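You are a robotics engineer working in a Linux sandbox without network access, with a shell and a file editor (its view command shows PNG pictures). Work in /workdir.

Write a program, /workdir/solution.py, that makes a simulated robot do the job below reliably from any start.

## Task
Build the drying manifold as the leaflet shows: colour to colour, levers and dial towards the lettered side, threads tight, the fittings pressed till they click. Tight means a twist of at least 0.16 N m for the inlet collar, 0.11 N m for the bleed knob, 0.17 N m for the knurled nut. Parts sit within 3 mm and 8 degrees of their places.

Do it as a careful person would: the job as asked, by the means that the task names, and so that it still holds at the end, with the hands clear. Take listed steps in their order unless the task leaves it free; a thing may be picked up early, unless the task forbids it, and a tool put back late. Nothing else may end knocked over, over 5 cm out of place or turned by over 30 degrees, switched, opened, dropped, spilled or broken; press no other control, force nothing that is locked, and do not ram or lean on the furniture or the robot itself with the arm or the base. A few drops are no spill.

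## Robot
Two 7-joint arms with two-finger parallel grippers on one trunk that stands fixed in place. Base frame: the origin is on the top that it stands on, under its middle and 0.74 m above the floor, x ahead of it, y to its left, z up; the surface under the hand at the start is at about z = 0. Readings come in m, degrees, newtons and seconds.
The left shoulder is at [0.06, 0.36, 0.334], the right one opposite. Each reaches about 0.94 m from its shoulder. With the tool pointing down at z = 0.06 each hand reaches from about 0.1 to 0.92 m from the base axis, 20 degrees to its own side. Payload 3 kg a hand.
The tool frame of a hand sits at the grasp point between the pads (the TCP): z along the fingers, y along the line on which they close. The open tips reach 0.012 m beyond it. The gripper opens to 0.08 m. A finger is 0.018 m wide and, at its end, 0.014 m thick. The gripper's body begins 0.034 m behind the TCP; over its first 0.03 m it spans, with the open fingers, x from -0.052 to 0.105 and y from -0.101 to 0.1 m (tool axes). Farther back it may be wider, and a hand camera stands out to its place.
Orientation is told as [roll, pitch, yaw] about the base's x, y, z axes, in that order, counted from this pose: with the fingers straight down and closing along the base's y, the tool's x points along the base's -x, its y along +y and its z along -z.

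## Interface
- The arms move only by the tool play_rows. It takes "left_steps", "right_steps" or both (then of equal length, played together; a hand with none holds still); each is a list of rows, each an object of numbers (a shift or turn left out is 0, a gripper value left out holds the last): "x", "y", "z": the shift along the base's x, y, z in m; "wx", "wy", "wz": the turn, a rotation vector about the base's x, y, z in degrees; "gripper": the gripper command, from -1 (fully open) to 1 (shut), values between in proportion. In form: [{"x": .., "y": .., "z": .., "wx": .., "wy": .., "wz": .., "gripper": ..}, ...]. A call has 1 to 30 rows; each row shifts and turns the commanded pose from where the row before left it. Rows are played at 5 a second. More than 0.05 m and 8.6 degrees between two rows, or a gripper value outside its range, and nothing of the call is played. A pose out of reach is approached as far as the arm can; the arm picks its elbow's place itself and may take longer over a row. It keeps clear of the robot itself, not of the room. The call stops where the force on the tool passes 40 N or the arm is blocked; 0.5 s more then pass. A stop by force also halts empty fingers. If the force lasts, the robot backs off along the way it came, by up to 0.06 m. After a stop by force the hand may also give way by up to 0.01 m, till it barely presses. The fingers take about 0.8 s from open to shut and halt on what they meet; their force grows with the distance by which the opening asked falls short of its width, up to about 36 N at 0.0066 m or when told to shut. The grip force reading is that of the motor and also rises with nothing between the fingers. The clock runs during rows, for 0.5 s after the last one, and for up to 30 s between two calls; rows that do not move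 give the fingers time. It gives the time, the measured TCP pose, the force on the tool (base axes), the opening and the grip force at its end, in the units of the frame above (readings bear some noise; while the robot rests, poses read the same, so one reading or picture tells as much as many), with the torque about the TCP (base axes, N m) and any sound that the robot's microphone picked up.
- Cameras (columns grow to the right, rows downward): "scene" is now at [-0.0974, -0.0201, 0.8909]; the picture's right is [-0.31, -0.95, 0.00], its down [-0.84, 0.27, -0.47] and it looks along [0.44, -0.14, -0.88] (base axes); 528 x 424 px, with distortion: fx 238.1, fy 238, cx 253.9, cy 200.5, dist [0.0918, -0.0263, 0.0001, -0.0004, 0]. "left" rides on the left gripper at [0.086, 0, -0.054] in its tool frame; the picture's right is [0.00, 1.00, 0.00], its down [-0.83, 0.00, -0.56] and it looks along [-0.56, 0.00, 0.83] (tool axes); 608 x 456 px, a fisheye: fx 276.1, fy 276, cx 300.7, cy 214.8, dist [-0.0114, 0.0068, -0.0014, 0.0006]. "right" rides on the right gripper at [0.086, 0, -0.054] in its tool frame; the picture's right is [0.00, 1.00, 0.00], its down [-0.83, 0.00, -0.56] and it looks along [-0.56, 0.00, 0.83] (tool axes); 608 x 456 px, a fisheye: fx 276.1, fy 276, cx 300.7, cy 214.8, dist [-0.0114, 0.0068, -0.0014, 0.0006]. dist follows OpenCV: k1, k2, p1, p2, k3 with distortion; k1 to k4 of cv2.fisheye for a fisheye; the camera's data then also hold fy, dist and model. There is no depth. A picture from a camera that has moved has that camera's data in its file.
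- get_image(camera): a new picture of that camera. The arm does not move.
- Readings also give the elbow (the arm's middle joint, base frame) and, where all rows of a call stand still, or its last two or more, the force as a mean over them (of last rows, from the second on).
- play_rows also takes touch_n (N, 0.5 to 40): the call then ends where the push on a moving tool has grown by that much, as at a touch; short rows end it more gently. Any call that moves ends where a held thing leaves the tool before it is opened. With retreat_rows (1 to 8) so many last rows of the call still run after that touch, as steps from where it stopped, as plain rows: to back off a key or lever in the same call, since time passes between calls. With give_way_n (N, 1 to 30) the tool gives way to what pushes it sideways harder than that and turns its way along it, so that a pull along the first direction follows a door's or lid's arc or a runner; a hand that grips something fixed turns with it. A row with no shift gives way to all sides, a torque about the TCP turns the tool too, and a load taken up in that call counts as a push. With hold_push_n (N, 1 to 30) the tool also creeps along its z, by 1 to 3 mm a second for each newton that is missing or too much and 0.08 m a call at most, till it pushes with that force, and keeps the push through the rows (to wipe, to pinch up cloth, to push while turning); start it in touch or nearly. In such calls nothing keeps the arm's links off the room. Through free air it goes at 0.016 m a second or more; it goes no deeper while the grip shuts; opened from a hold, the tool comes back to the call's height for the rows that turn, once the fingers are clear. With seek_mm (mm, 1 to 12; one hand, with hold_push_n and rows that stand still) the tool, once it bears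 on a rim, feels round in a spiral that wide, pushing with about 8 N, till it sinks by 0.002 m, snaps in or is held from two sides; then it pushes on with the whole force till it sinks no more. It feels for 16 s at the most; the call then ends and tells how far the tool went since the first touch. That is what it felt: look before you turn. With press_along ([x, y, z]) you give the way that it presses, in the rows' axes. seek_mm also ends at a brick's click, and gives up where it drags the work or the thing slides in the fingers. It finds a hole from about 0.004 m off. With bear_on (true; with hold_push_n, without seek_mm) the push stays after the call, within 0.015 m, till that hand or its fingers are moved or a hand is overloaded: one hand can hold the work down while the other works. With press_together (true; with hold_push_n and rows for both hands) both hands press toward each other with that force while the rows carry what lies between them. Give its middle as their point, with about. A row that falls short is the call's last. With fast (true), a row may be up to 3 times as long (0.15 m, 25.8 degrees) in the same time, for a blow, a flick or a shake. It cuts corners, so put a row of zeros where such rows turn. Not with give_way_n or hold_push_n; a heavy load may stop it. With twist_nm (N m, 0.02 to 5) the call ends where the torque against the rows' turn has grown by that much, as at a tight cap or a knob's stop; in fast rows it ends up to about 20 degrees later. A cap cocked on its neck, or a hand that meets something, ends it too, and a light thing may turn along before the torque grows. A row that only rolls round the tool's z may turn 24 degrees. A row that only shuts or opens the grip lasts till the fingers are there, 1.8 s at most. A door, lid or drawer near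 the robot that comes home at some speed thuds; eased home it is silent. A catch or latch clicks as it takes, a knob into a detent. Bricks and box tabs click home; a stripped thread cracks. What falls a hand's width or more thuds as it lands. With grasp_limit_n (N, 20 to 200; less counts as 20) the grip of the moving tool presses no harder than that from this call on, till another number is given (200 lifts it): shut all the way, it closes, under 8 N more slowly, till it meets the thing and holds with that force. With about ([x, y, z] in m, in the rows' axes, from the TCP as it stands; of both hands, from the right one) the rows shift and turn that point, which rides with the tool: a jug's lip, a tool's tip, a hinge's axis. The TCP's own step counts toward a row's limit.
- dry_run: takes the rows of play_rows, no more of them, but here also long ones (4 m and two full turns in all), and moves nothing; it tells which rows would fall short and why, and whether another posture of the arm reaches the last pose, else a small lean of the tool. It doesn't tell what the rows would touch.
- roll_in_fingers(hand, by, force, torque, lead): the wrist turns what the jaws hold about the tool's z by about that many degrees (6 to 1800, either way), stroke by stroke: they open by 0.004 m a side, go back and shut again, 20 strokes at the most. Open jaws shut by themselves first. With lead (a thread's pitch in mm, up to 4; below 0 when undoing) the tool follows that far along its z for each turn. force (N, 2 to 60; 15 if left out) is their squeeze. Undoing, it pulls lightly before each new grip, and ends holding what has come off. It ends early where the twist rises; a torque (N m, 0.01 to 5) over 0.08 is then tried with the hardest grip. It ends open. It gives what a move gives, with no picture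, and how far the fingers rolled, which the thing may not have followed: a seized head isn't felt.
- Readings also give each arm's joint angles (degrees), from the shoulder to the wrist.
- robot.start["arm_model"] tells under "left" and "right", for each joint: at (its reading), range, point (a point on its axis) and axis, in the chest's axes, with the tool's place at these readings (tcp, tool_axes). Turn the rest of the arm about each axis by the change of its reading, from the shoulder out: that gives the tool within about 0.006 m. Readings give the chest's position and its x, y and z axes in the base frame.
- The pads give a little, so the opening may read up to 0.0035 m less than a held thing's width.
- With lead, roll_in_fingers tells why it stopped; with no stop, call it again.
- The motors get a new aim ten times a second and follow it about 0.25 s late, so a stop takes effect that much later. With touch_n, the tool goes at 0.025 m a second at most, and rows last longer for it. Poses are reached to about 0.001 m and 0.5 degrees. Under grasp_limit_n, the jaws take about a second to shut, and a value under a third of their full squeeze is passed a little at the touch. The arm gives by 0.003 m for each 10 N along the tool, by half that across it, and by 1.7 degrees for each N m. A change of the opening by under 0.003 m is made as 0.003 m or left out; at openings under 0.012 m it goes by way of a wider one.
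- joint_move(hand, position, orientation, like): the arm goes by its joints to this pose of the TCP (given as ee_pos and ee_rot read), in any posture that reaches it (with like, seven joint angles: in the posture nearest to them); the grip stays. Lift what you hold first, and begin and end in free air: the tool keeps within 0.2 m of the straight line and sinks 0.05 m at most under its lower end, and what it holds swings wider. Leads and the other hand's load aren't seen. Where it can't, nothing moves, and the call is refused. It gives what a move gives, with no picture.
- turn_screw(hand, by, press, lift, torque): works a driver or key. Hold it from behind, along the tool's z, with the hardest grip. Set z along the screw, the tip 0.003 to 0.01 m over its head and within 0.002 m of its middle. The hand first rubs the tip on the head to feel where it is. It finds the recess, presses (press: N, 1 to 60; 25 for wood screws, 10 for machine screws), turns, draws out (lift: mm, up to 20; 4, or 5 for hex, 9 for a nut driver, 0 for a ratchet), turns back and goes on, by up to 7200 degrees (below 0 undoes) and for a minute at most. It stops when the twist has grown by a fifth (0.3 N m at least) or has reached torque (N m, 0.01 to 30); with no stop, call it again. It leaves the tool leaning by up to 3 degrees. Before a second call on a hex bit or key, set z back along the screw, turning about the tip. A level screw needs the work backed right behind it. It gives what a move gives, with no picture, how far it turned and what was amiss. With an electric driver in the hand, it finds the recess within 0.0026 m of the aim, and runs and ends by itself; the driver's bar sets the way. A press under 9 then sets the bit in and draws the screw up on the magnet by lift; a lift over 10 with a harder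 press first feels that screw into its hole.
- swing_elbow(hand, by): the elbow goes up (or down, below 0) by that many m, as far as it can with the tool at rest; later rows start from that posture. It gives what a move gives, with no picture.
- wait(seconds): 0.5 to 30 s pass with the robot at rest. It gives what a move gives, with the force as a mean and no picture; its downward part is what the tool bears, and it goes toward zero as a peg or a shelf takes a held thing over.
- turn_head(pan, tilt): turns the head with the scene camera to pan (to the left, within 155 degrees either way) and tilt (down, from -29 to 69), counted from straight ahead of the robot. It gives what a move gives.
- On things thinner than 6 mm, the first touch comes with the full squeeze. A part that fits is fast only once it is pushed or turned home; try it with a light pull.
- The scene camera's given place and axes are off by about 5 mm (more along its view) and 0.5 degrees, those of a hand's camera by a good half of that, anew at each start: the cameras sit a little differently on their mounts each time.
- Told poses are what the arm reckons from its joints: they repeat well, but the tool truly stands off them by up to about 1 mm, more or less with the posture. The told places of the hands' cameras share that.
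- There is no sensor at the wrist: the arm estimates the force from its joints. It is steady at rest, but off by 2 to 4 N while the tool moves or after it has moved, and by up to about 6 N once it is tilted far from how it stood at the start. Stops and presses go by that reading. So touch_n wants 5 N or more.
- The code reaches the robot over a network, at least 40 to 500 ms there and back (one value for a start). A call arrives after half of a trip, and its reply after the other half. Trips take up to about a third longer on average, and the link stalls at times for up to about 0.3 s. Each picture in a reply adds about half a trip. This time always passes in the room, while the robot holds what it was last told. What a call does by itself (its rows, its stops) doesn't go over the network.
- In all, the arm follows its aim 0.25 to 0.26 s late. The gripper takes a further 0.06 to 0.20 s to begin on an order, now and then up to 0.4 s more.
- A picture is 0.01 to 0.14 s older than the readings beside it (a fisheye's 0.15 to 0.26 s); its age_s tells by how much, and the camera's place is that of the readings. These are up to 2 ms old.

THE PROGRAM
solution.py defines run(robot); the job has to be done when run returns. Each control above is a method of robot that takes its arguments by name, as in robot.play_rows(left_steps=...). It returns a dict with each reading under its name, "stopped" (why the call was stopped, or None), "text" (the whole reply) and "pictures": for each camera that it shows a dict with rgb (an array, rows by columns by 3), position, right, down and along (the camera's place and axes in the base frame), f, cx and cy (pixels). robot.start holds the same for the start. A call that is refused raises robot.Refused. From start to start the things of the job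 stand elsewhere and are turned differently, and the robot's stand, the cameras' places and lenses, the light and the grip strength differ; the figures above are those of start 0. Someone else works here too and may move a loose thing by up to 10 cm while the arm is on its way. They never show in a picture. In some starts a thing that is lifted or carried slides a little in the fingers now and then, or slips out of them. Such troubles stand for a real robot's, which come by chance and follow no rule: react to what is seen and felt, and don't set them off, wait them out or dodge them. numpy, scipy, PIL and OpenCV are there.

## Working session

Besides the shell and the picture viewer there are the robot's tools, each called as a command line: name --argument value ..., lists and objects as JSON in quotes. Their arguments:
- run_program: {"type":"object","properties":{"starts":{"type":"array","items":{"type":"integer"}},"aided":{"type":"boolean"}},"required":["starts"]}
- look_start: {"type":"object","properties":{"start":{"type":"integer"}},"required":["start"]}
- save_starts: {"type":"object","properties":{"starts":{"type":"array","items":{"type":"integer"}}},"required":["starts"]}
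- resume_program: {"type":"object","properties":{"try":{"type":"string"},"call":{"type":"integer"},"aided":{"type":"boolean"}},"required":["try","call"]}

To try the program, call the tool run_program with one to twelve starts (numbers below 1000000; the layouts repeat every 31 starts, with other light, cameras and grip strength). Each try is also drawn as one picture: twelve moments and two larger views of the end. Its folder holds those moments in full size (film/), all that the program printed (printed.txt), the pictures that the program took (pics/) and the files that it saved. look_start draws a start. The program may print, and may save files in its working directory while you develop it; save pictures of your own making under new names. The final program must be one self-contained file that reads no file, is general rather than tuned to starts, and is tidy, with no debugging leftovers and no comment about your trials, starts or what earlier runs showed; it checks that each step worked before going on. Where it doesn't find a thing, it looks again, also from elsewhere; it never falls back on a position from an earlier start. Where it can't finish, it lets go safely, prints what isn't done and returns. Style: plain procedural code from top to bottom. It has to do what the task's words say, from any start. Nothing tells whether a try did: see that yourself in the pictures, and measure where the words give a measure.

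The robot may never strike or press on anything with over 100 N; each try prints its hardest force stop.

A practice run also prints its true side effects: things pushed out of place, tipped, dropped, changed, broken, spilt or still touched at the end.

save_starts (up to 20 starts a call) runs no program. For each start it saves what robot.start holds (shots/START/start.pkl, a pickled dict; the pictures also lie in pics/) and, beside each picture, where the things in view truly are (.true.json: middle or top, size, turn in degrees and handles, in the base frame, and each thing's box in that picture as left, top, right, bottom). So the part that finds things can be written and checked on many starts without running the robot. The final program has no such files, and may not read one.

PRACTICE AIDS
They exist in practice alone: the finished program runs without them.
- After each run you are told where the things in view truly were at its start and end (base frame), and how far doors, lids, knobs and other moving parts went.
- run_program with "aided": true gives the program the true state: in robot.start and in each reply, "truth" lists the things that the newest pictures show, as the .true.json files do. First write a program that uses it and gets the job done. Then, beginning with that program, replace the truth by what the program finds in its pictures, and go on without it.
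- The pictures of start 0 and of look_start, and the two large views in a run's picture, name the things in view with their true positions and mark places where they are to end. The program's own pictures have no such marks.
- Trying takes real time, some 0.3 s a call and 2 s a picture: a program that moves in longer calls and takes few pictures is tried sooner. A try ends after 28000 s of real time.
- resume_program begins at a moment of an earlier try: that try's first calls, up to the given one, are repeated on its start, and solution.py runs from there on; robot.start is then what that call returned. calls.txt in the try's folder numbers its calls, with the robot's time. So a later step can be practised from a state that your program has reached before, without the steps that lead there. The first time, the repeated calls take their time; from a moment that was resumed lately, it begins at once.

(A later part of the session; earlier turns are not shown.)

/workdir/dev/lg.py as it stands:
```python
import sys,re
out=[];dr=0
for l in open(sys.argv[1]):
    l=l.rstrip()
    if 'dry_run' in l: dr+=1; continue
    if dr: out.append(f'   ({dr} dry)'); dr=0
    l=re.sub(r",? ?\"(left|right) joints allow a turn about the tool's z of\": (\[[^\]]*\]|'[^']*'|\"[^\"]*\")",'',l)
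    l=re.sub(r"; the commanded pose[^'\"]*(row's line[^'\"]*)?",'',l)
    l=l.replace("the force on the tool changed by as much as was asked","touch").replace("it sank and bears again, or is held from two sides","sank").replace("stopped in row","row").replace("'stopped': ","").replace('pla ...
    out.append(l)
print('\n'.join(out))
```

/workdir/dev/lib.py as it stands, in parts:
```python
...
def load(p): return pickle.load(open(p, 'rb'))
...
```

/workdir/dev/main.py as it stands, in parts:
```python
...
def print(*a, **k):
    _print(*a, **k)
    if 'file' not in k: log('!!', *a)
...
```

```bash
cd /workdir && python dev/lg.py runs/014_start13/log.txt | grep -vE "regard before|roll_in_fingers|  block|picked|handed" | cut -c1-170 | head -230
```

```text
   (62 dry)
== relocate 6 gauge call 106 t 86 real 225
 confirm pic19 n2 0.37 nopose true [[0.393, -0.522, 0.045]]
 confirm pic36 n2 0.65 at [ 392.8 -522.6   44.4] tilt 0 err [-0.2 -0.6 -0.6] true tilt 0 yaw 179 true -180.0
 pick gauge right top w18 o32 cost 0.0 lean 0
   #171 pr r  {"row 3 (right): touch's line, as far along as the tool got", 'row 3 (right)': "touch's line, as far along as the tool got"} p[139.8   0.9  55.3] f[2.0, -1.
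  release rise -36.2
   (5 dry)
== relocate 13 red tail call 185 t 318 real 384
 confirm pic39 n2 0.62 at [ 428.  -493.7   17.4] tilt 90 err [-0.  -0.7 -0.6] true tilt 90
 pick red tail right any w47 o61 cost 3.6 lean 0
   #205 pr r  {"row 3 (right): touch's line, as far along as the tool got", 'row 3 (right)': "touch's line, as far along as the tool got"} p[181.5  84.4  13.2] f[2.0, -1.
  release rise -62.9
== relocate 15 yellow tail call 209 t 381 real 424
 confirm pic42 n2 0.79 at [ 502.3 -372.7   17.4] tilt 90
 pick yellow tail right foot w17 o31 cost 0.9 lean 0
   #230 pr r  {"row 3 (right): touch's line, as far along as the tool got", 'row 3 (right)': "touch's line, as far along as the tool got"} p[229.6  75.3  12.3] f[1.4, -1.
  release rise -63.6
== mount 0 filter call 233 t 438 real 466
 confirm pic45 n2 0.59 at [568.6  -4.8  21. ] tilt 0 err [-1.4  0.2  0. ] true tilt 0
 pick filter right top w36 o50 cost 0.0 lean 0
  regard after pic47 0.32 at [ 433.  -168.   126.5] tilt 0 err [-2.   0.  -0.5] true tilt 0
   #255 pr r  {"row 1 (right): touch's line, as far along as the tool got", 'row 1 (right)': "touch's line, as far along as the tool got"} p[ 432.7 -168.7   93.4] f[1.8, 
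   #256 pr r {'hold_push_n': 8, 'seek_mm': 4} {'row 10 (right): sank', 'the right tool went since the first touch': [-0.0013, 0.0004, -0.0217], 'row 10 (right)': 'sank'} 
  entered rise -0.5
  release rise -0.5
== mount 1 collar call 258 t 490 real 503
 confirm pic49 n2 0.73 at [472.9   5.2  34. ] tilt 0 err [-0.1  0.2 -0. ] true tilt 0
 pick collar left top w34 o48 cost 0.0 lean 0
  regard after pic51 0.38 at [ 432.4 -168.1  129.7] tilt 0 err [ 0.4 -0.1 -0.3] true tilt 0
   #282 pr l  {"row 1 (left): touch's line, as far along as the tool got", 'row 1 (left)': "touch's line, as far along as the tool got"} p[ 433.7 -168.   102.7] f[1.6, 1.
   #283 pr l {'hold_push_n': 8, 'seek_mm': 4} {'row 10 (left): sank', 'the left tool went since the first touch': [0.0, 0.0001, -0.0001], 'row 10 (left)': 'sank'} p[ 433.
  entered rise 5.2
  release rise 1.6
== mount 2 eye call 286 t 625 real 625
 confirm pic53 n2 0.77 at [ 257.6 -279.3   37. ] tilt 0 err [-0.4  0.7  0. ] true tilt 0 yaw -0 true -180.0
 pick eye left top w16 o30 cost 0.0 lean 0
  regard after pic55 0.52 at [ 433.  -272.   132.6] tilt 0 err [-0.  -0.  -0.4] true tilt 0 yaw 180 true 0.0
  entered rise -0.2
  release rise -0.2
== mount 3 nut call 310 t 678 real 656
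   (2 dry)
 confirm pic57 n2 0.79 at [ 250.9 -403.7   18.6] tilt 0 err [-0.1  1.3 -0.4] true tilt 0
   (1 dry)
 pick nut left top w25 o39 cost 0.0 lean 0
  regard after pic59 0.72 at [ 432.9 -229.7  113.7] tilt 0 err [-0.1  0.3 -0.3] true tilt 0
   #334 pr l  {"row 1 (left): touch's line, as far along as the tool got", 'row 1 (left)': "touch's line, as far along as the tool got"} p[ 432.6 -228.6   83.3] f[0.8, 0.
   #335 pr l {'hold_push_n': 8, 'seek_mm': 4} {'row 10 (left): sank', 'the left tool went since the first touch': [-0.0004, 0.0007, -0.0002], 'row 10 (left)': 'sank'} p[ 
  entered rise 7.7
  release rise 8.5
== mount 4 nut call 438 t 1433 real 1376
 confirm pic61 n2 0.82 at [ 201.1 -498.1   18.6] tilt 0 err [ 0.1 -1.1 -0.4] true tilt 0
== relocate 4 nut call 445 t 1449 real 1389
 confirm pic63 n2 0.82 at [ 200.9 -498.    18.6] tilt 0 err [-0.1 -1.  -0.4] true tilt 0
 pick nut right top w25 o39 cost 2.5 lean 30
   #465 pr r  {"row 3 (right): touch's line, as far along as the tool got", 'row 3 (right)': "touch's line, as far along as the tool got"} p[224.5 -44.5  33.6] f[2.2, 0.8
  release rise -44.3
   (20 dry)
 confirm pic66 n2 0.76 at [224.  -46.2  18.4] tilt 0 err [ 0.  -1.2 -0.6] true tilt 0
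   (11 dry)
 pick nut right top w25 o39 cost 0.0 lean 0
  regard after pic68 0.75 at [ 432.7 -313.1  114.3] tilt 0 err [-0.3 -0.1 -0.7] true tilt 0
   #519 pr r  {"row 1 (right): touch's line, as far along as the tool got", 'row 1 (right)': "touch's line, as far along as the tool got"} p[ 432.  -313.8   91.1] f[1.3, 
   #520 pr r {'hold_push_n': 8, 'seek_mm': 4} {'row 10 (right): sank', 'the right tool went since the first touch': [-0.0009, -0.0011, -0.0007], 'row 10 (right)': 'sank'}
  entered rise 6.9
  release rise 0.1
== mount 5 knob call 583 t 2096 real 2007
 confirm pic70 n2 0.82 at [ 336.4 -574.9   25. ] tilt 0 err [ 0.4 -0.9 -1. ] true tilt 0
 pick knob right top w26 o40 cost 0.0 lean 0
  regard after pic72 0.21 at [ 432.  -403.4  118.8] tilt 0 err [-0.   0.6 -0.2] true tilt 0
   #604 pr r  {"row 1 (right): touch's line, as far along as the tool got", 'row 1 (right)': "touch's line, as far along as the tool got"} p[ 428.1 -405.    71.1] f[0.6, 
   #605 pr r {'hold_push_n': 8, 'seek_mm': 4} {, 'the right tool went since the first touch': [-0.005, -0.0047, -0.0005]} p[ 423.2 -409.7   70.8] f[11.5, 3.3, 8.3] w25.0
  entered rise 7.9
  release rise -1.0
== mount 6 gauge call 610 t 2318 real 2187
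 confirm pic74 n2 0.55 at [139.6   0.8  32.4] tilt 0 err [-0.4 -1.2 -0.6] true tilt 0 yaw 179 true 179.0
   (2 dry)
 pick gauge right top w18 o32 cost 0.0 lean 0
!! gauge: it is no longer there
== mount 6 gauge call 627 t 2347 real 2206
 confirm pic77 n2 0.56 at [139.2   1.1  32.4] tilt 0 err [-0.8 -0.9 -0.6] true tilt 0 yaw 179 true 179.0
   (2 dry)
 pick gauge right top w18 o32 cost 0.0 lean 0
!! gauge: it is no longer there
== mount 6 gauge call 644 t 2377 real 2225
 confirm pic80 n2 0.55 at [139.4   0.7  32.4] tilt 0 err [-0.6 -1.3 -0.6] true tilt 0 yaw 179 true 179.0
   (2 dry)
 pick gauge right top w18 o32 cost 0.0 lean 0
!! gauge: it is no longer there
== mount 6 gauge call 661 t 2408 real 2246
 confirm pic83 n2 0.54 at [139.3   1.   32.4] tilt 0 err [-0.7 -1.  -0.6] true tilt 0 yaw 178 true 179.0
   (2 dry)
 pick gauge right top w18 o32 cost 0.0 lean 0
!! gauge: it is no longer there
== mount 7 stopper call 678 t 2438 real 2271
 confirm pic86 n2 0.81 at [492.6 -62.   18.9] tilt 90 err [-0.4 -1.  -0.1] true tilt 90
== relocate 7 stopper call 684 t 2448 real 2281
 confirm pic88 n2 0.83 at [492.8 -62.   18.9] tilt 90 err [-0.2 -1.  -0.1] true tilt 90
 pick stopper right any w29 o43 cost 3.2 lean 0
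   #704 pr r  {"row 3 (right): touch's line, as far along as the tool got", 'row 3 (right)': "touch's line, as far along as the tool got"} p[139.5 -64.8  13.7] f[1.8, -2.
  release rise -26.3
   (26 dry)
 confirm pic91 n2 0.82 at [137.6 -66.3   9.9] tilt 90 err [-0.4  1.7 -0.1] true tilt 90
!! stopper: no hand can get at it
== mount 7 stopper call 744 t 2536 real 2356
 confirm pic93 n2 0.85 at [137.7 -67.1   9.9] tilt 90 err [-0.3  0.9 -0.1] true tilt 90
== relocate 7 stopper call 751 t 2555 real 2369
 confirm pic95 n2 0.84 at [137.7 -67.1   9.9] tilt 90 err [-0.3  0.9 -0.1] true tilt 90
 pick stopper left top w20 o34 cost 0.8 lean 0
   #774 pr l  {"row 3 (left): touch's line, as far along as the tool got", 'row 3 (left)': "touch's line, as far along as the tool got"} p[147.1 -71.7  13. ] f[1.3, 1.2, 
  release rise -26.3
 confirm pic98 n2 0.84 at [134.4 -69.5   9.9] tilt 90 err [-0.6  0.5 -0.1] true tilt 90
!! stopper: no hand can get at it
== mount 7 stopper call 788 t 2647 real 2425
 confirm pic100 n2 0.84 at [134.2 -69.3   9.9] tilt 90 err [-0.8  0.7 -0.1] true tilt 90
== relocate 7 stopper call 795 t 2666 real 2436
 confirm pic102 n2 0.84 at [134.3 -69.4   9.9] tilt 90 err [-0.7  0.6 -0.1] true tilt 90
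 pick stopper left top w20 o34 cost 0.0 lean 0
   (8 dry)
   #825 pr l  {"row 3 (left): touch's line, as far along as the tool got", 'row 3 (left)': "touch's line, as far along as the tool got"} p[140.5 -55.2  13.6] f[1.1, 1.0, 
  release rise -26.3
 confirm pic105 n2 0.81 at [146.  -64.    9.8] tilt 90 err [ 0.   1.  -0.2] true tilt 90
 pick stopper left foot w12 o26 cost 1.5 lean 0
  regard after pic108 0.56 at [379.1  -9.7 226.1] tilt 48 err [0.1 0.3 0.1] true tilt 45
  regard after pic109 0.25 at [ 362.7 -256.1  118.1] tilt 0 err [-0.3  0.9  0.1] true tilt 2
   #861 pr r  {"row 1 (right): touch's line, as far along as the tool got", 'row 1 (right)': "touch's line, as far along as the tool got"} p[ 360.6 -259.4   75.1] f[2.4, 
   #862 pr r {'hold_push_n': 8, 'seek_mm': 4} {'row 10 (right): sank', 'the right tool went since the first touch': [-0.0048, 0.0002, 0.0002], 'row 10 (right)': 'sank'} p
  entered rise -0.9
   #863 pr r {'hold_push_n': 28} {'row 3 (right): the force on the tool passed its limit at 53 N (the readings are from after the stop)', 'heard': 'snap', 'stops so far':
  release rise -2.1
== mount 8 stopper call 865 t 2822 real 2565
 confirm pic111 n2 0.68 at [294.2 -40.4  18.9] tilt 90 err [ 0.2  0.6 -0.1] true tilt 90
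== relocate 8 stopper call 872 t 2838 real 2575
 confirm pic113 n2 0.66 at [294.1 -40.4  18.9] tilt 90 err [ 0.1  0.6 -0.1] true tilt 90
 pick stopper left top w20 o25 cost 5.9 lean 15
   #885 pr l  {"row 3 (left): touch's line, as far along as the tool got", 'stops so far': '1, the hardest at 53 N', 'row 3 (left)': "touch's line, as far along as the to
   (55 dry)
!! stopper: stopped on the way
   (51 dry)
   #1075 pr l  {"row 3 (left): touch's line, as far along as the tool got", 'stops so far': '1, the hardest at 53 N', 'row 3 (left)': "touch's line, as far along as the t
  release rise -17.3
== mount 8 stopper call 1078 t 3012 real 2817
 confirm pic116 n2 0.80 at [ 234.  -151.2   18.9] tilt 90 err [ 0.   0.8 -0.1] true tilt 90
   (1 dry)
== relocate 8 stopper call 1088 t 3030 real 2833
 confirm pic118 n2 0.82 at [ 234.  -151.4   18.9] tilt 90 err [ 0.   0.6 -0.1] true tilt 90
 pick stopper left foot w12 o26 cost 0.0 lean 0
   (98 dry)
   #1269 pr l  {"row 3 (left): touch's line, as far along as the tool got", 'stops so far': '1, the hardest at 53 N', 'row 3 (left)': "touch's line, as far along as the t
  release rise -26.7
 confirm pic121 n2 0.83 at [140.2 -65.9   9.4] tilt 90 err [ 0.2  0.1 -0.6] true tilt 90
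   (1 dry)
!! stopper: no hand can get at it
== mount 8 stopper call 1285 t 3226 real 3052
 confirm pic123 n2 0.84 at [140.3 -65.5   9.9] tilt 90 err [ 0.3  0.5 -0.1] true tilt 90
   (1 dry)
== relocate 8 stopper call 1294 t 3243 real 3065
 confirm pic125 n2 0.82 at [140.1 -65.8   9.9] tilt 90 err [ 0.1  0.2 -0.1] true tilt 90
 pick stopper left top w20 o34 cost 0.8 lean 0
   (35 dry)
   #1382 pr l  {"row 3 (left): touch's line, as far along as the tool got", 'stops so far': '1, the hardest at 53 N', 'row 3 (left)': "touch's line, as far along as the t
  release rise -17.6
 confirm pic128 n2 0.79 at [268.2 -33.6  18.5] tilt 90 err [ 0.2  0.4 -0.5] true tilt 90
   (2 dry)
!! stopper: no hand can get at it
== mount 8 stopper call 1400 t 3376 real 3190
 confirm pic130 n2 0.79 at [268.3 -33.5  18.5] tilt 90 err [ 0.3  0.5 -0.5] true tilt 90
   (2 dry)
== relocate 8 stopper call 1410 t 3388 real 3203
 confirm pic132 n2 0.75 at [268.5 -33.8  18.5] tilt 90 err [ 0.5  0.2 -0.5] true tilt 90
 pick stopper left foot w12 o26 cost 0.0 lean 0
   (79 dry)
   #1550 pr l  {"row 3 (left): touch's line, as far along as the tool got", 'stops so far': '1, the hardest at 53 N', 'row 3 (left)': "touch's line, as far along as the t
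  release rise -26.8
   (3 dry)
 confirm pic135 n2 0.85 at [139.7 -63.3   9.3] tilt 90 err [-0.3  0.7 -0.7] true tilt 90
   (1 dry)
!! stopper: no hand can get at it
== mount 9 red valve call 1568 t 3531 real 3363
   (1 dry)
 confirm pic137 n2 0.68 at [269.4 -89.9  17.5] tilt 90 err [0.4 0.1 0.5] true tilt 90
 pick red valve left foot w12 o26 cost 0.0 lean 0
  regard after pic140 0.49 at [384.5 -17.7 230.5] tilt 48 err [-0.5  1.3 -0.5] true tilt 45
  regard after pic141 0.35 at [ 356.8 -163.7  129.8] tilt 0 err [-0.2  0.3 -1.2] true tilt 2 yaw -176 true -178.0
   #1603 pr r  {"row 1 (right): touch's line, as far along as the tool got", 'stops so far': '1, the hardest at 53 N', 'row 1 (right)': "touch's line, as far along as the
   #1604 pr r {'hold_push_n': 8, 'seek_mm': 4} {'row 10 (right): sank', 'the right tool went since the first touch': [-0.0001, 0.0001, -0.0041], 'heard': 'snap', 'stops s
  entered rise 0.2
   #1605 pr r {'hold_push_n': 28} {, 'stops so far': '1, the hardest at 53 N'} p[ 357.1 -162.8   76.6] f[-6.4, -4.3, 30.3] w19.7
  release rise -1.3
== mount 10 blue valve call 1607 t 3623 real 3447
 confirm pic143 n2 0.61 at [385.9   8.6  36. ] tilt 0 err [-0.1  0.6 -0. ] true tilt 0 yaw -179 true -180.0
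 pick blue valve left top w20 o34 cost 0.0 lean 0
  regard after pic145 0.36 at [ 351.9 -212.5  129.5] tilt 0 err [-2.1 -0.5 -0.5] true tilt 1 yaw 175 true 177.0
   #1629 pr l  {"row 1 (left): touch's line, as far along as the tool got", 'stops so far': '1, the hardest at 53 N', 'row 1 (left)': "touch's line, as far along as the t
   #1630 pr l {'hold_push_n': 8, 'seek_mm': 4} {'row 10 (left): sank', 'the left tool went since the first touch': [-0.0007, 0.0, -0.0073], 'stops so far': '1, the hardes
  entered rise 4.5
   #1631 pr l {'hold_push_n': 28} {, 'heard': 'snap', 'stops so far': '1, the hardest at 53 N'} p[ 355.2 -211.1   78.6] f[-5.3, 11.0, 27.1] w19.4
  release rise -0.6
== mount 11 yellow valve call 1633 t 3679 real 3512
   (11 dry)
 confirm pic147 n2 0.78 at [219.8   7.5  17.5] tilt 90 err [-0.2  0.5  0.5] true tilt 90
   (1 dry)
== relocate 11 yellow valve call 1653 t 3698 real 3528
   (11 dry)
 confirm pic149 n2 0.79 at [219.8   7.4  17.5] tilt 90 err [-0.2  0.4  0.5] true tilt 90
 pick yellow valve left foot w12 o26 cost 0.0 lean 0
   (20 dry)
   #1733 pr l  {"row 2 (left): touch's line, as far along as the tool got", 'stops so far': '1, the hardest at 53 N', 'row 2 (left)': "touch's line, as far along as the t
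  release rise -15.0
 confirm pic152 n2 0.79 at [235.  -50.3  17.5] tilt 90 err [-0.  -0.3  0.5] true tilt 90
   (2 dry)
!! yellow valve: no hand can get at it
== mount 11 yellow valve call 1752 t 3827 real 3632
 confirm pic154 n2 0.79 at [235.1 -50.1  17.5] tilt 90 err [ 0.1 -0.1  0.5] true tilt 90
   (2 dry)
== relocate 11 yellow valve call 1762 t 3838 real 3642
 confirm pic156 n2 0.80 at [235.1 -50.   17.5] tilt 90 err [ 0.1 -0.   0.5] true tilt 90
 pick yellow valve left foot w12 o26 cost 0.0 lean 0
   (82 dry)
   #1919 pr l  {"row 1 (left): touch's line, as far along as the tool got", 'stops so far': '1, the hardest at 53 N', 'row 1 (left)': "touch's line, as far along as the t
  release rise 21.4
 confirm pic159 n2 0.62 at [232.4  -8.7  33. ] tilt 180 err [-0.6  0.3 -0. ] true tilt 180
   (9 dry)
!! yellow valve: no hand can get at it
== mount 11 yellow valve call 1948 t 3965 real 3786
 confirm pic161 n2 0.67 at [232.6  -8.8  33. ] tilt 180 err [-0.4  0.2 -0. ] true tilt 180
   (9 dry)
== relocate 11 yellow valve call 1972 t 3982 real 3806
 confirm pic163 n2 0.66 at [232.4  -8.6  33. ] tilt 180 err [-0.6  0.4 -0. ] true tilt 180
   (8 dry)
```

```bash
cd /workdir && sed -i "s/^    out.append(l)/    l=re.sub(r\"'s line, as far along as the tool got\",'',l); l=re.sub(r\", 'row \\\\d+ \\\\((left|right)\\\\)': [\\\\\"'][^\\\\\"']*[\\\\\"']\",'',l); l=re.sub(r\", 'stops so far': '[^']*'\",'',l); out.append(l)/" dev/lg.py && python dev/lg.py runs/014_start13/log.txt | grep -vE "regard|roll_in_fingers|  block|picked|handed|confirm|touch\"|release" | cut -c1-210 | sed -n '135,215p'; echo; grep dry_run runs/014_start13/log.txt | sed -E 's/[0-9.-]+/N/g' | cut -c1-160 | sort | uniq -c | sort -rn | head -12
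```

```text
   (11 dry)
== relocate 11 yellow valve call 3783 t 4780 real 5035
   (4 dry)
 pick yellow valve left foot w12 o26 cost 0.0 lean 0
   (1013 dry)
   (11 dry)
!! yellow valve: no hand can get at it
== mount 12 green valve call 5430 t 5513 real 6099
== relocate 12 green valve call 5437 t 5524 real 6107
 pick green valve left foot w12 o26 cost 1.3 lean 0
   (78 dry)
   (1 dry)
   (1 dry)
!! green valve: no hand can get at it
== mount 12 green valve call 5592 t 5648 real 6236
   (1 dry)
   (1 dry)
== relocate 12 green valve call 5603 t 5664 real 6246
   (1 dry)
 pick green valve left foot w12 o26 cost 0.0 lean 0
   (84 dry)
   (1 dry)
!! green valve: no hand can get at it
== mount 12 green valve call 5765 t 5804 real 6363
   (1 dry)
   (1 dry)
== relocate 12 green valve call 5775 t 5820 real 6377
   (1 dry)
   (6 dry)
 pick green valve left foot w12 o26 cost 0.0 lean 0
   (87 dry)
   (1 dry)
   (1 dry)
!! green valve: no hand can get at it
== mount 12 green valve call 5953 t 5973 real 6517
   (1 dry)
   (1 dry)
== relocate 12 green valve call 5963 t 5989 real 6525
   (1 dry)
   (8 dry)
 pick green valve left foot w12 o26 cost 0.0 lean 0
   (69 dry)
!! green valve: no hand can get at it
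== mount 13 red tail call 6110 t 6117 real 6629
 pick red tail right foot w17 o31 cost 0.7 lean 0
  entered rise 0.3
   #6144 pr l {'hold_push_n': 28} {, 'heard': 'snap'} p[ 358.1 -165.5  109.6] f[-2.0, 7.2, 29.9] w10.8
== mount 14 blue tail call 6146 t 6192 real 6675
== relocate 14 blue tail call 6153 t 6207 real 6682
 pick blue tail right any w20 o34 cost 6.0 lean 30
   (4 dry)
!! blue tail: stopped on the way
   (11 dry)
!! blue tail: stopped on the way
== mount 14 blue tail call 6197 t 6277 real 6745
   #6199 pr r  {, 'heard': 'thud'} p[ 434.7 -574.3  141.1] f[3.7, -0.8, -0.9] w79.9
!! blue tail: out of reach
!! blue tail: out of reach
== mount 14 blue tail call 6210 t 6303 real 6761
!! blue tail: out of reach
!! blue tail: out of reach
== mount 14 blue tail call 6219 t 6325 real 6774
!! blue tail: out of reach
!! blue tail: out of reach
== mount 15 yellow tail call 6228 t 6346 real 6787
!! yellow tail: out of reach
!! yellow tail: out of reach
== mount 15 yellow tail call 6232 t 6351 real 6789
!! yellow tail: out of reach
!! yellow tail: out of reach
== mount 15 yellow tail call 6236 t 6356 real 6792
!! yellow tail: out of reach
!! yellow tail: out of reach
== mount 15 yellow tail call 6240 t 6362 real 6795
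!! yellow tail: out of reach
!! yellow tail: out of reach
== mount 16 green tail call 6244 t 6367 real 6798
   (4 dry)
== end call 6248 t 6367 real 6805

    673    dry_run: right hand would fall short: row N, N, N, N, N, N (row N: the arm would meet the other arm; short by N m and N degrees; no clear posture reac
    229    dry_run: right hand would fall short: row N, N, N, N, N (row N: the arm would meet the other arm; short by N m and N degrees; no clear posture reaches 
    195    dry_run: right hand would fall short: row N, N, N, N (row N: the arm would meet the other arm; short by N m and N degrees; no clear posture reaches the
    131    dry_run: right hand would fall short: row N, N, N, N, N (row N: the arm would meet the other arm; short by N m and N degrees; no clear posture reaches
    113    dry_run: left hand would fall short: row N, N (row N: the arm would meet the robot's body; short by N m and N degrees; no clear posture reaches the la
    107    dry_run: left hand would fall short: row N, N, N (row N: the arm would meet the robot's body; short by N m and N degrees; no clear posture reaches the la
    101    dry_run: left hand would fall short: row N, N (row N: the arm would meet the robot's body; short by N m and N degrees; no clear posture reaches the last 
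     76    dry_run: right hand would fall short: row N, N, N, N, N, N (row N: the arm would meet the other arm; short by N m and N degrees; no clear posture reach
     76    dry_run: right hand would fall short: row N, N, N, N, N, N (row N: the arm would meet the other arm; short by N m and N degrees; no clear posture rea
     62    dry_run: left hand would fall short: row N (row N: the arm would meet the robot's body; short by N m and N degrees; no clear posture reaches the last pos
     60    dry_run: right hand would fall short: row N, N, N, N, N, N, N (row N: the arm would meet the other arm; short by N m and N degrees; no clear pos
     59    dry_run: left hand would fall short: row N (row N: the arm would meet the robot's body; short by N m and N degrees; no clear posture reaches the last p
```

```bash
cd /workdir && python dev/lg.py runs/014_start22/log.txt | grep -vE "regard|roll_in_fingers|  block|picked|handed|confirm|touch\"|release|entered|'heard': 'snap'|sank" | cut -c1-190 | head -130; grep dry_run runs/014_start22/log.txt | sed -E 's/[0-9.-]+/N/g' | cut -c1-160 | sort | uniq -c | sort -rn | head -8
```

```text
   (2 dry)
== relocate 2 eye call 42 t 89 real 178
   (18 dry)
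   (12 dry)
!! eye: no hand can get at it
== relocate 2 eye call 83 t 181 real 234
   (5 dry)
 pick eye right foot w38 o52 cost 3.7 lean 45
   (94 dry)
== mount 0 filter call 220 t 240 real 395
   (2 dry)
 pick filter left top w36 o50 cost 0.0 lean 0
== mount 1 collar call 266 t 417 real 472
 pick collar left top w34 o48 cost 0.0 lean 0
   #290 pr l {'hold_push_n': 8, 'seek_mm': 4} {, 'the left tool went since the first touch': [-0.002, 0.0012, -0.0011]} p[431.7 -66.7 101.7] f[4.3, -0.6, 6.6] w33.2
== mount 2 eye call 294 t 578 real 658
 pick eye left top w16 o30 cost 0.0 lean 0
== mount 3 nut call 318 t 632 real 689
   (8 dry)
   (9 dry)
== relocate 3 nut call 341 t 648 real 705
   (8 dry)
   (30 dry)
 pick nut left top w25 o39 cost 1.2 lean 15
 pick nut left top w25 o39 cost 0.0 lean 0
== mount 4 nut call 492 t 1203 real 1272
   (4 dry)
   (8 dry)
== relocate 4 nut call 510 t 1216 real 1285
   (5 dry)
   (12 dry)
 pick nut left top w25 o39 cost 0.8 lean 9
   (3058 dry)
!! nut: stopped on the way
   (3065 dry)
!! nut: stopped on the way
== mount 4 nut call 6670 t 4069 real 5771
   (47 dry)
!! nut: stopped on the way
== mount 4 nut call 6736 t 4119 real 5813
   (18 dry)
   (2 dry)
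== relocate 4 nut call 6772 t 4161 real 5840
   (18 dry)
   (30 dry)
!! nut: no hand can get at it
== mount 4 nut call 6830 t 4207 real 5872
   (16 dry)
   (2 dry)
== relocate 4 nut call 6855 t 4229 real 5892
   (18 dry)
   (30 dry)
!! nut: no hand can get at it
== mount 5 knob call 6913 t 4275 real 5925
 pick knob right top w26 o40 cost 0.0 lean 0
== mount 6 gauge call 6940 t 4489 real 6089
 pick gauge right top w18 o32 cost 0.0 lean 0
   #6962 pr r {'hold_push_n': 28} {} p[ 430.8 -256.7   90.9] f[-8.5, -5.1, 26.3] w17.8
== mount 7 stopper call 6964 t 4534 real 6128
 pick stopper left foot w12 o26 cost 1.4 lean 0
   #7000 pr r {'hold_push_n': 28} {} p[ 363.4 -154.2   63. ] f[-7.4, -4.8, 28.1] w19.0
== mount 8 stopper call 7002 t 4623 real 6203
 pick stopper right foot w12 o26 cost 0.0 lean 0
== mount 9 red valve call 7038 t 4698 real 6259
   (12 dry)
== relocate 9 red valve call 7056 t 4712 real 6271
   (19 dry)
   (4 dry)
 pick red valve left any w51 o65 cost 3.8 lean 0
   (11 dry)
 pick red valve left foot w12 o26 cost 0.0 lean 0
== mount 10 blue valve call 7152 t 4878 real 6406
 pick blue valve left top w20 o34 cost 0.0 lean 0
== mount 11 yellow valve call 7180 t 4946 real 6470
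== relocate 11 yellow valve call 7187 t 4960 real 6479
 pick yellow valve left any w51 o65 cost 3.0 lean 0
 pick yellow valve left foot w12 o26 cost 0.0 lean 0
   #7248 pr r {'hold_push_n': 28} {} p[ 364.2 -202.3   77.3] f[-6.2, -0.9, 25.5] w19.6
== mount 12 green valve call 7250 t 5123 real 6580
== relocate 12 green valve call 7258 t 5143 real 6591
 pick green valve left top w20 o34 cost 2.5 lean 15
   (1 dry)
 pick green valve left top w20 o34 cost 0.0 lean 0
== mount 13 red tail call 7308 t 5255 real 6662
== relocate 13 red tail call 7315 t 5271 real 6670
 pick red tail right top w12 o26 cost 0.7 lean 0
   (1 dry)
 pick red tail right foot w17 o31 cost 0.0 lean 0
   #7372 pr l {'hold_push_n': 8, 'seek_mm': 4} {, 'the left tool went since the first touch': [-0.0001, 0.0005, -0.0013]} p[364.3 -58.6 111.2] f[-2.5, -0.5, 10.1] w10.6
== mount 14 blue tail call 7375 t 5418 real 6783
== relocate 14 blue tail call 7382 t 5434 real 6792
 pick blue tail right any w46 o60 cost 4.5 lean 0
   (12 dry)
   (1 dry)
 pick blue tail right foot w17 o31 cost 0.0 lean 0
== mount 15 yellow tail call 7456 t 5585 real 6908
 pick yellow tail right foot w17 o31 cost 0.0 lean 0
== mount 16 green tail call 7493 t 5669 real 6968
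== relocate 16 green tail call 7500 t 5687 real 6980
 pick green tail right top w12 o26 cost 1.3 lean 15
   (5 dry)
 pick green tail right top w12 o26 cost 0.0 lean 0
!! Not done: ['nut']
== end call 7555 t 5796 real 7055
   1006    dry_run: left hand would fall short: row N, N (row N: the arm would meet the other arm; short by N m and N degrees; another posture of the arm reaches th
    699    dry_run: right hand would fall short: row N, N, N, N, N, N (row N: the arm would meet the other arm; short by N m and N degrees; no clear posture reach
    683    dry_run: left hand would fall short: row N (row N: the arm would meet the other arm; short by N m and N degrees; another posture of the arm reaches the l
    398    dry_run: left hand would fall short: row N, N, N (row N: the arm would meet the other arm; short by N m and N degrees; another posture of the arm reaches
    275    dry_run: right hand would fall short: row N, N, N, N, N, N, N (row N: the arm would meet the other arm; short by N m and N degrees; another posture of
    207    dry_run: left hand would fall short: row N, N, N, N (row N: the arm would meet the other arm; short by N m and N degrees; another posture of the arm reac
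    179    dry_run: right hand would fall short: row N, N, N, N, N, N, N (row N: the arm would meet the other arm; short by N m and N degrees; no clear posture r
    144    dry_run: left hand would fall short: row N, N, N, N, N (row N: the arm would meet the other arm; short by N m and N degrees; another posture of the arm r
```

```bash
cd /workdir && ls runs/014_start13 | grep -v ck_ | head; ls runs/014_start13/film | head -20; cat dev/t_plan.py; cat dev/lib.py; python - <<'E'
import pickle
s=pickle.load(open('shots/0/start.pkl','rb'))
import numpy as np
np.set_printoptions(suppress=True,precision=3,linewidth=200)
for k,v in s['arm_model']['left'].items(): print(k,np.array(v).tolist() if k!='axis' else np.array(v).round(2).tolist())
E
```

```text
calls.txt
film
film.png
log.txt
pics
printed.txt
solution.py
00_0s.png
01_86s.png
02_220s.png
03_656s.png
04_1129s.png
05_1598s.png
06_2219s.png
07_3033s.png
08_3923s.png
09_4822s.png
10_5630s.png
11_6371s.png
exec(open('/workdir/dev/lib.py').read())
from multiprocessing import Pool
class Fake:
    Refused=KeyError
    def dry_run(self,**k): return {'every row is in reach':1}
def put(hand,pose):
    path=crossing(hand,tool(hand),pose,False); q=follow(hand,path,joints(hand))[-1]
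    r=state['reading']; r[hand+'_ee_pos']=pose[:3,3]; r[hand+'_ee_rot']=Rotation.from_matrix((pose@inverse(FINGERS_DOWN))[:3,:3]).as_euler('xyz',degrees=True); r[hand+'_joint angles']=q
def setup(k):
    d=load(surveys()[k]); state.update(reading=d['start'],robot=Fake()); read_arms(d['start'])
    w=load(f'/workdir/dev/cache/w{k}.pkl'); world.update(w); world['parts']=kit()
    for p,o in zip(world['parts'],w['parts']): p['pose']=o['pose']
    for h,s in (('left',1),('right',-1)): put(h,tool_down([0.33,0.68*s,0.33],30*s))
def desc(p,c):
    g=c[1]; return f"{c[0][0]}{g['end'][0]}{angle_between((p['pose']@g['pose'])[:3,2],-UP):.0f}/{(g['opening']-g['width'])*1000:.0f}"
def topview(p,half=.11,cell=.0011):
    c=centre(p); g=level_grid(c,half,half,cell); h=heights(surroundings(p),g); m=heights(body(p),g)>0
    im=cv2.applyColorMap(np.uint8(np.clip(h*2500,0,255)),cv2.COLORMAP_JET)[...,::-1].copy(); im[m]=255
    return np.ascontiguousarray(im[::-1,::-1])
def one(k):
    setup(k); t0=time.time(); out=[f'{k}:']; ims=[]; name=lambda p:''.join(w[:3] for w in p['kind'].split())
    def reloc(o,deep=True):
        c=any_taking(o,surroundings(o))
        if not c and deep:
            for b in in_the_way(o): out.append('b'); reloc(b,False)
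            c=any_taking(o,surroundings(o))
        if not c: out.append(f'**{name(o)} STUCK**'); ims.append(label(topview(o),f"{k} {name(o)} {centre(o)[:2]}")); return
        out.append(f"[{name(o)} {c[0][0]}{c[1]['end'][0]}{c[1]['cost']:.0f}]")
        pose=laydown(c[0],o,inverse(c[1]['pose']),shift(-o['pose'][:3,3])@o['pose'])
        if pose is None: out.append('NOPLACE')
        else: o['pose']=pose
    for p in world['parts']:
        if p['pose'] is not None and not in_its_turn(p,p['pose'],easy_to_take): reloc(p)
    out.append('|')
    for p in world['parts']:
        if p['pose'] is not None and not plan(p):
            reloc(p)
            if not plan(p): out.append(f'**{name(p)} NONE**')
        p.update(pose=seat_of(p),mounted=True)
    print(*out,f'{time.time()-t0:.0f}s',flush=True)
    return ims
if __name__=='__main__':
    R=sum(Pool(2).map(one,[int(a) for a in sys.argv[1:]] or list(surveys()),1),[])
    if R: save('/tmp/a.png',tile(R[:40],8))
import glob, pickle, sys, os, re, time
for _f in sorted(glob.glob('/workdir/dev/parts/*.py')):
    exec(compile(open(_f).read(), _f, 'exec'))
def surveys():
    out = {}
    for f in sorted(glob.glob('/workdir/runs/*/survey.pkl')):
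        if '/010_' in f: continue
        out[int(re.search(r'start(\d+)', f).group(1))] = f
    return dict(sorted(out.items()))
def load(p): return pickle.load(open(p, 'rb'))
def save(p, im): cv2.imwrite(p, np.ascontiguousarray(im[..., ::-1]) if im.ndim == 3 else im)
def tile(ims, cols):
    h = max(i.shape[0] for i in ims); w = max(i.shape[1] for i in ims)
    out = np.zeros((h * ((len(ims) + cols - 1) // cols), w * cols, 3), np.uint8)
    for k, i in enumerate(ims):
        out[(k // cols) * h:(k // cols) * h + i.shape[0], (k % cols) * w:(k % cols) * w + i.shape[1]] = i if i.ndim == 3 else i[..., None]
    return out
def crop(view, centre, half, zoom, image=None):
    c = project(view, np.array(centre, float))
    M = np.array([[zoom, 0, (half - c[0]) * zoom], [0, zoom, (half - c[1]) * zoom]])
    return cv2.warpAffine(view['rgb'] if image is None else image, M, (int(2 * half * zoom),) * 2, flags=cv2.INTER_CUBIC), M
def label(im, text):
    cv2.putText(im, text, (2, 11), 0, 0.4, (0, 0, 0), 3); cv2.putText(im, text, (2, 11), 0, 0.4, (255, 255, 0), 1); return im
def draw(im, M, view, shape, pose, colour=(0, 255, 0), screens=()):
    _, px, n, p, _ = marks(shape, pose, view, screens, size_of(shape) / 25)
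    for q in px @ M[:, :2].T + M[:, 2]: cv2.circle(im, tuple(np.int32(q * 16)), 10, colour, -1, cv2.LINE_AA, 4)
    return im
def fresh(d):
    for c in cameras.values(): c['mount'] = np.zeros(6); c['gains'] = np.ones(3, np.float32)
    world.update(cloths=[], parts=[])
    for v in d['views']:
        if 'hand' not in v: v['hand'] = placed(hand_shape(v['opening'])[:3], v['tool']) if v['camera'] in HANDS else []
        develop(v)
    state['reading'] = d['start']; read_arms(d['start'])
np.set_printoptions(suppress=True, linewidth=200, precision=2)
def cached(k):
    d = load(surveys()[k]); fresh(d); c = load(f'/workdir/dev/cache/{k}.pkl')
    cameras.update(c['cameras']); world.update(block=c['block'], board=c['board'])
    for v in d['views']: develop(v)
    return d
KINDS = ['filter', 'collar', 'eye', 'nut', 'nut', 'knob', 'gauge', 'stopper', 'stopper'] + [c + ' valve' for c in COLOURS] + [c + ' tail' for c in COLOURS]
NAMES = {'filter': 'pleated filter', 'collar': 'inlet collar', 'eye': 'hanging eye', 'nut': 'knurled nut', 'knob': 'bleed knob', 'gauge': 'pressure gauge', 'stopper': 'blanking stopper'}
def true_of(part, truth):
    n = NAMES.get(part['kind'], part['kind'].replace('tail', 'hose tail'))
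    ts = [t for t in truth if t['name'] == n]
    if not ts: return None
    return ts[0] if part['pose'] is None else min(ts, key=lambda t: np.linalg.norm(centre(part) - t['centre']))
at [24.93, 22.0, 5.55, 97.27, -2.36, 60.84, 31.24]
range [[-164.0, 164.0], [-99.0, 99.0], [-164.0, 164.0], [6.0, 174.0], [-164.0, 164.0], [-33.0, 179.0], [-209.0, 119.0]]
point [[0.06, 0.36, 0.0], [0.06, 0.36, 0.0], [0.1673, 0.3101, 0.293], [0.233, 0.2708, 0.2623], [0.5559, 0.079, 0.1472], [0.5559, 0.079, 0.1472], [0.6311, 0.0333, 0.0402]]
axis [[0.0, 0.0, -1.0], [0.42, 0.91, 0.0], [-0.34, 0.16, -0.93], [0.5, 0.86, -0.04], [-0.75, 0.45, 0.49], [0.52, 0.86, -0.0], [0.0, 0.0, 1.0]]
slides [False, False, False, False, False, False, False]
tcp [0.6311, 0.0333, -0.0598]
tool_axes [[-1.0, -0.0002, 0.0], [-0.0002, 1.0, -0.0002], [0.0, -0.0002, -1.0]]
```

View /workdir/runs/014_start13/film.png

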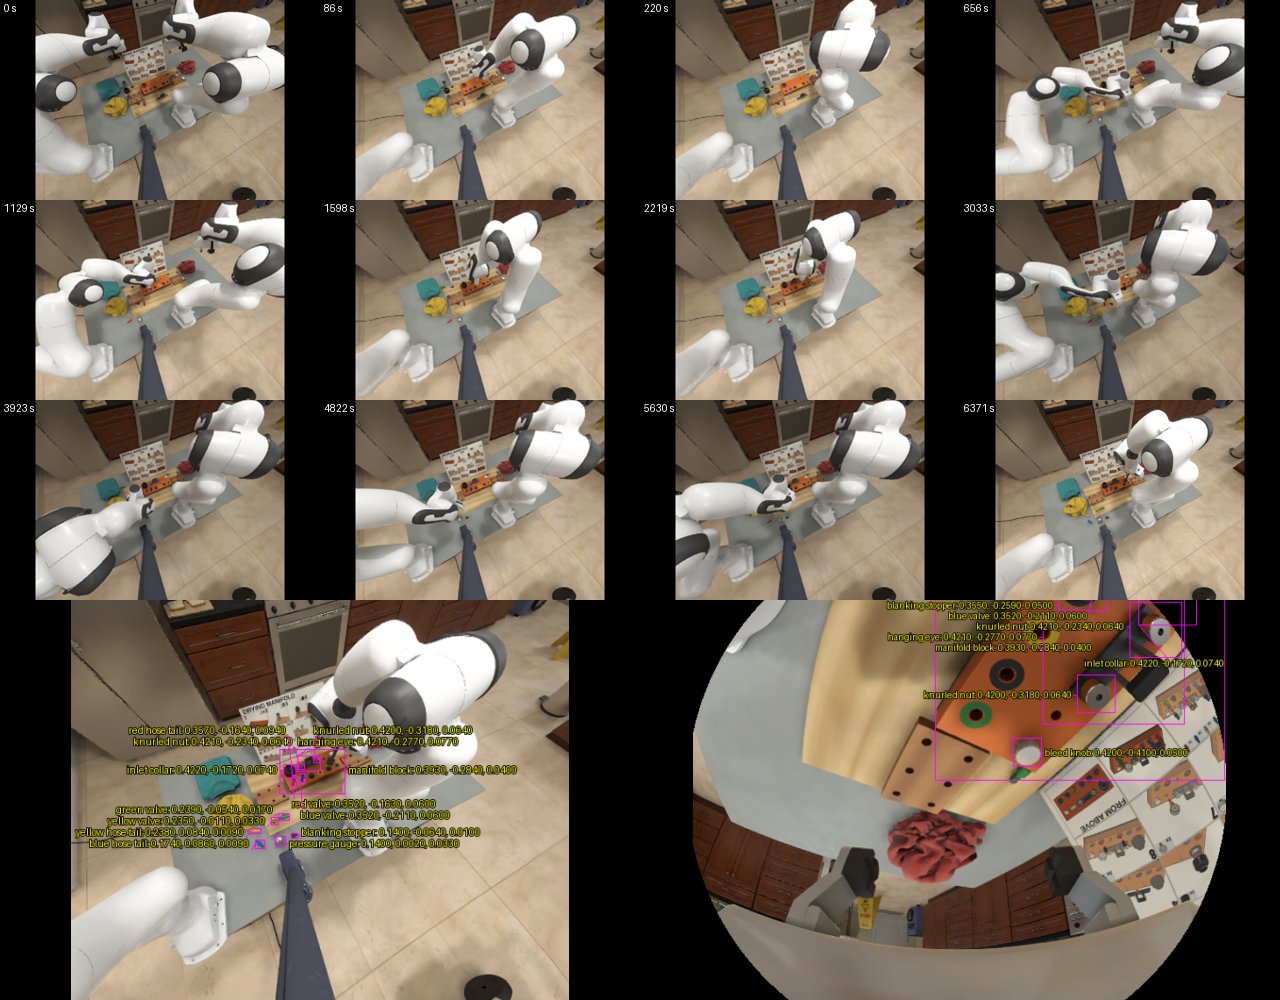

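```bash
cd /workdir && export OMP_NUM_THREADS=1 OPENBLAS_NUM_THREADS=1 && time python dev/t_plan.py 0 3 6 17 19 20 29 9
```

```text
3: **sto STUCK** [gretai ra7] | [kno rt1] [gau ra3] **sto STUCK** **sto NONE** [redval ra4] [yelval la3] [greval rt4] [blutai ra5] 35s
0: [sto la9] **greval STUCK** | [nut lt0] [kno rt1] [gau ra6] [sto rf1] [redval ra3] [yelval la3] **greval STUCK** **greval NONE** [redtai rt4] [blutai ra4] [yeltai rt2] [gretai rt0] 48s
6: **sto STUCK** **yeltai STUCK** [gretai ra7] | [nut rt2] [nut rt4] [gau rf0] **sto STUCK** **sto NONE** [bluval rf0] [yelval lf0] [greval lt5] [blutai rt1] **yeltai STUCK** **yeltai NONE** 63s
17: b [col lt0] b **bluval STUCK** **sto STUCK** **bluval STUCK** **greval STUCK** [redtai ra8] [blutai rt0] [yeltai ra5] | [eye lt2] b **bluval STUCK** **sto STUCK** **sto NONE** [redval la3] **bluval STUCK** **bluval NONE** [yelval la3] **greval STUCK** **greval NONE** [gretai rt1] 65s
19: [greval la8] b [yeltai rt2] b **gretai STUCK** **redtai STUCK** b **redtai STUCK** **gretai STUCK** | [sto la3] [bluval la3] b **gretai STUCK** **redtai STUCK** **redtai NONE** **gretai STUCK** **gretai NONE** 55s
20: [sto la6] b [kno rt0] b **blutai STUCK** **gretai STUCK** | [col lt1] [gau ra4] [redval ra5] [bluval la5] [yelval la3] [greval lt3] [redtai ra5] [blutai ra7] [yeltai ra3] [gretai ra7] 41s
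9: | [yelval ra4] [redtai ra4] [blutai rt4] [yeltai ra6] [gretai ra3] 24s
29: [sto ra3] **bluval STUCK** [redtai ra9] | [kno rt1] [gau ra4] [sto rt0] **bluval STUCK** **bluval NONE** [greval rt7] [gretai rt1] 40s
real	3m13.813s
user	6m8.659s
sys	0m0.191s
```

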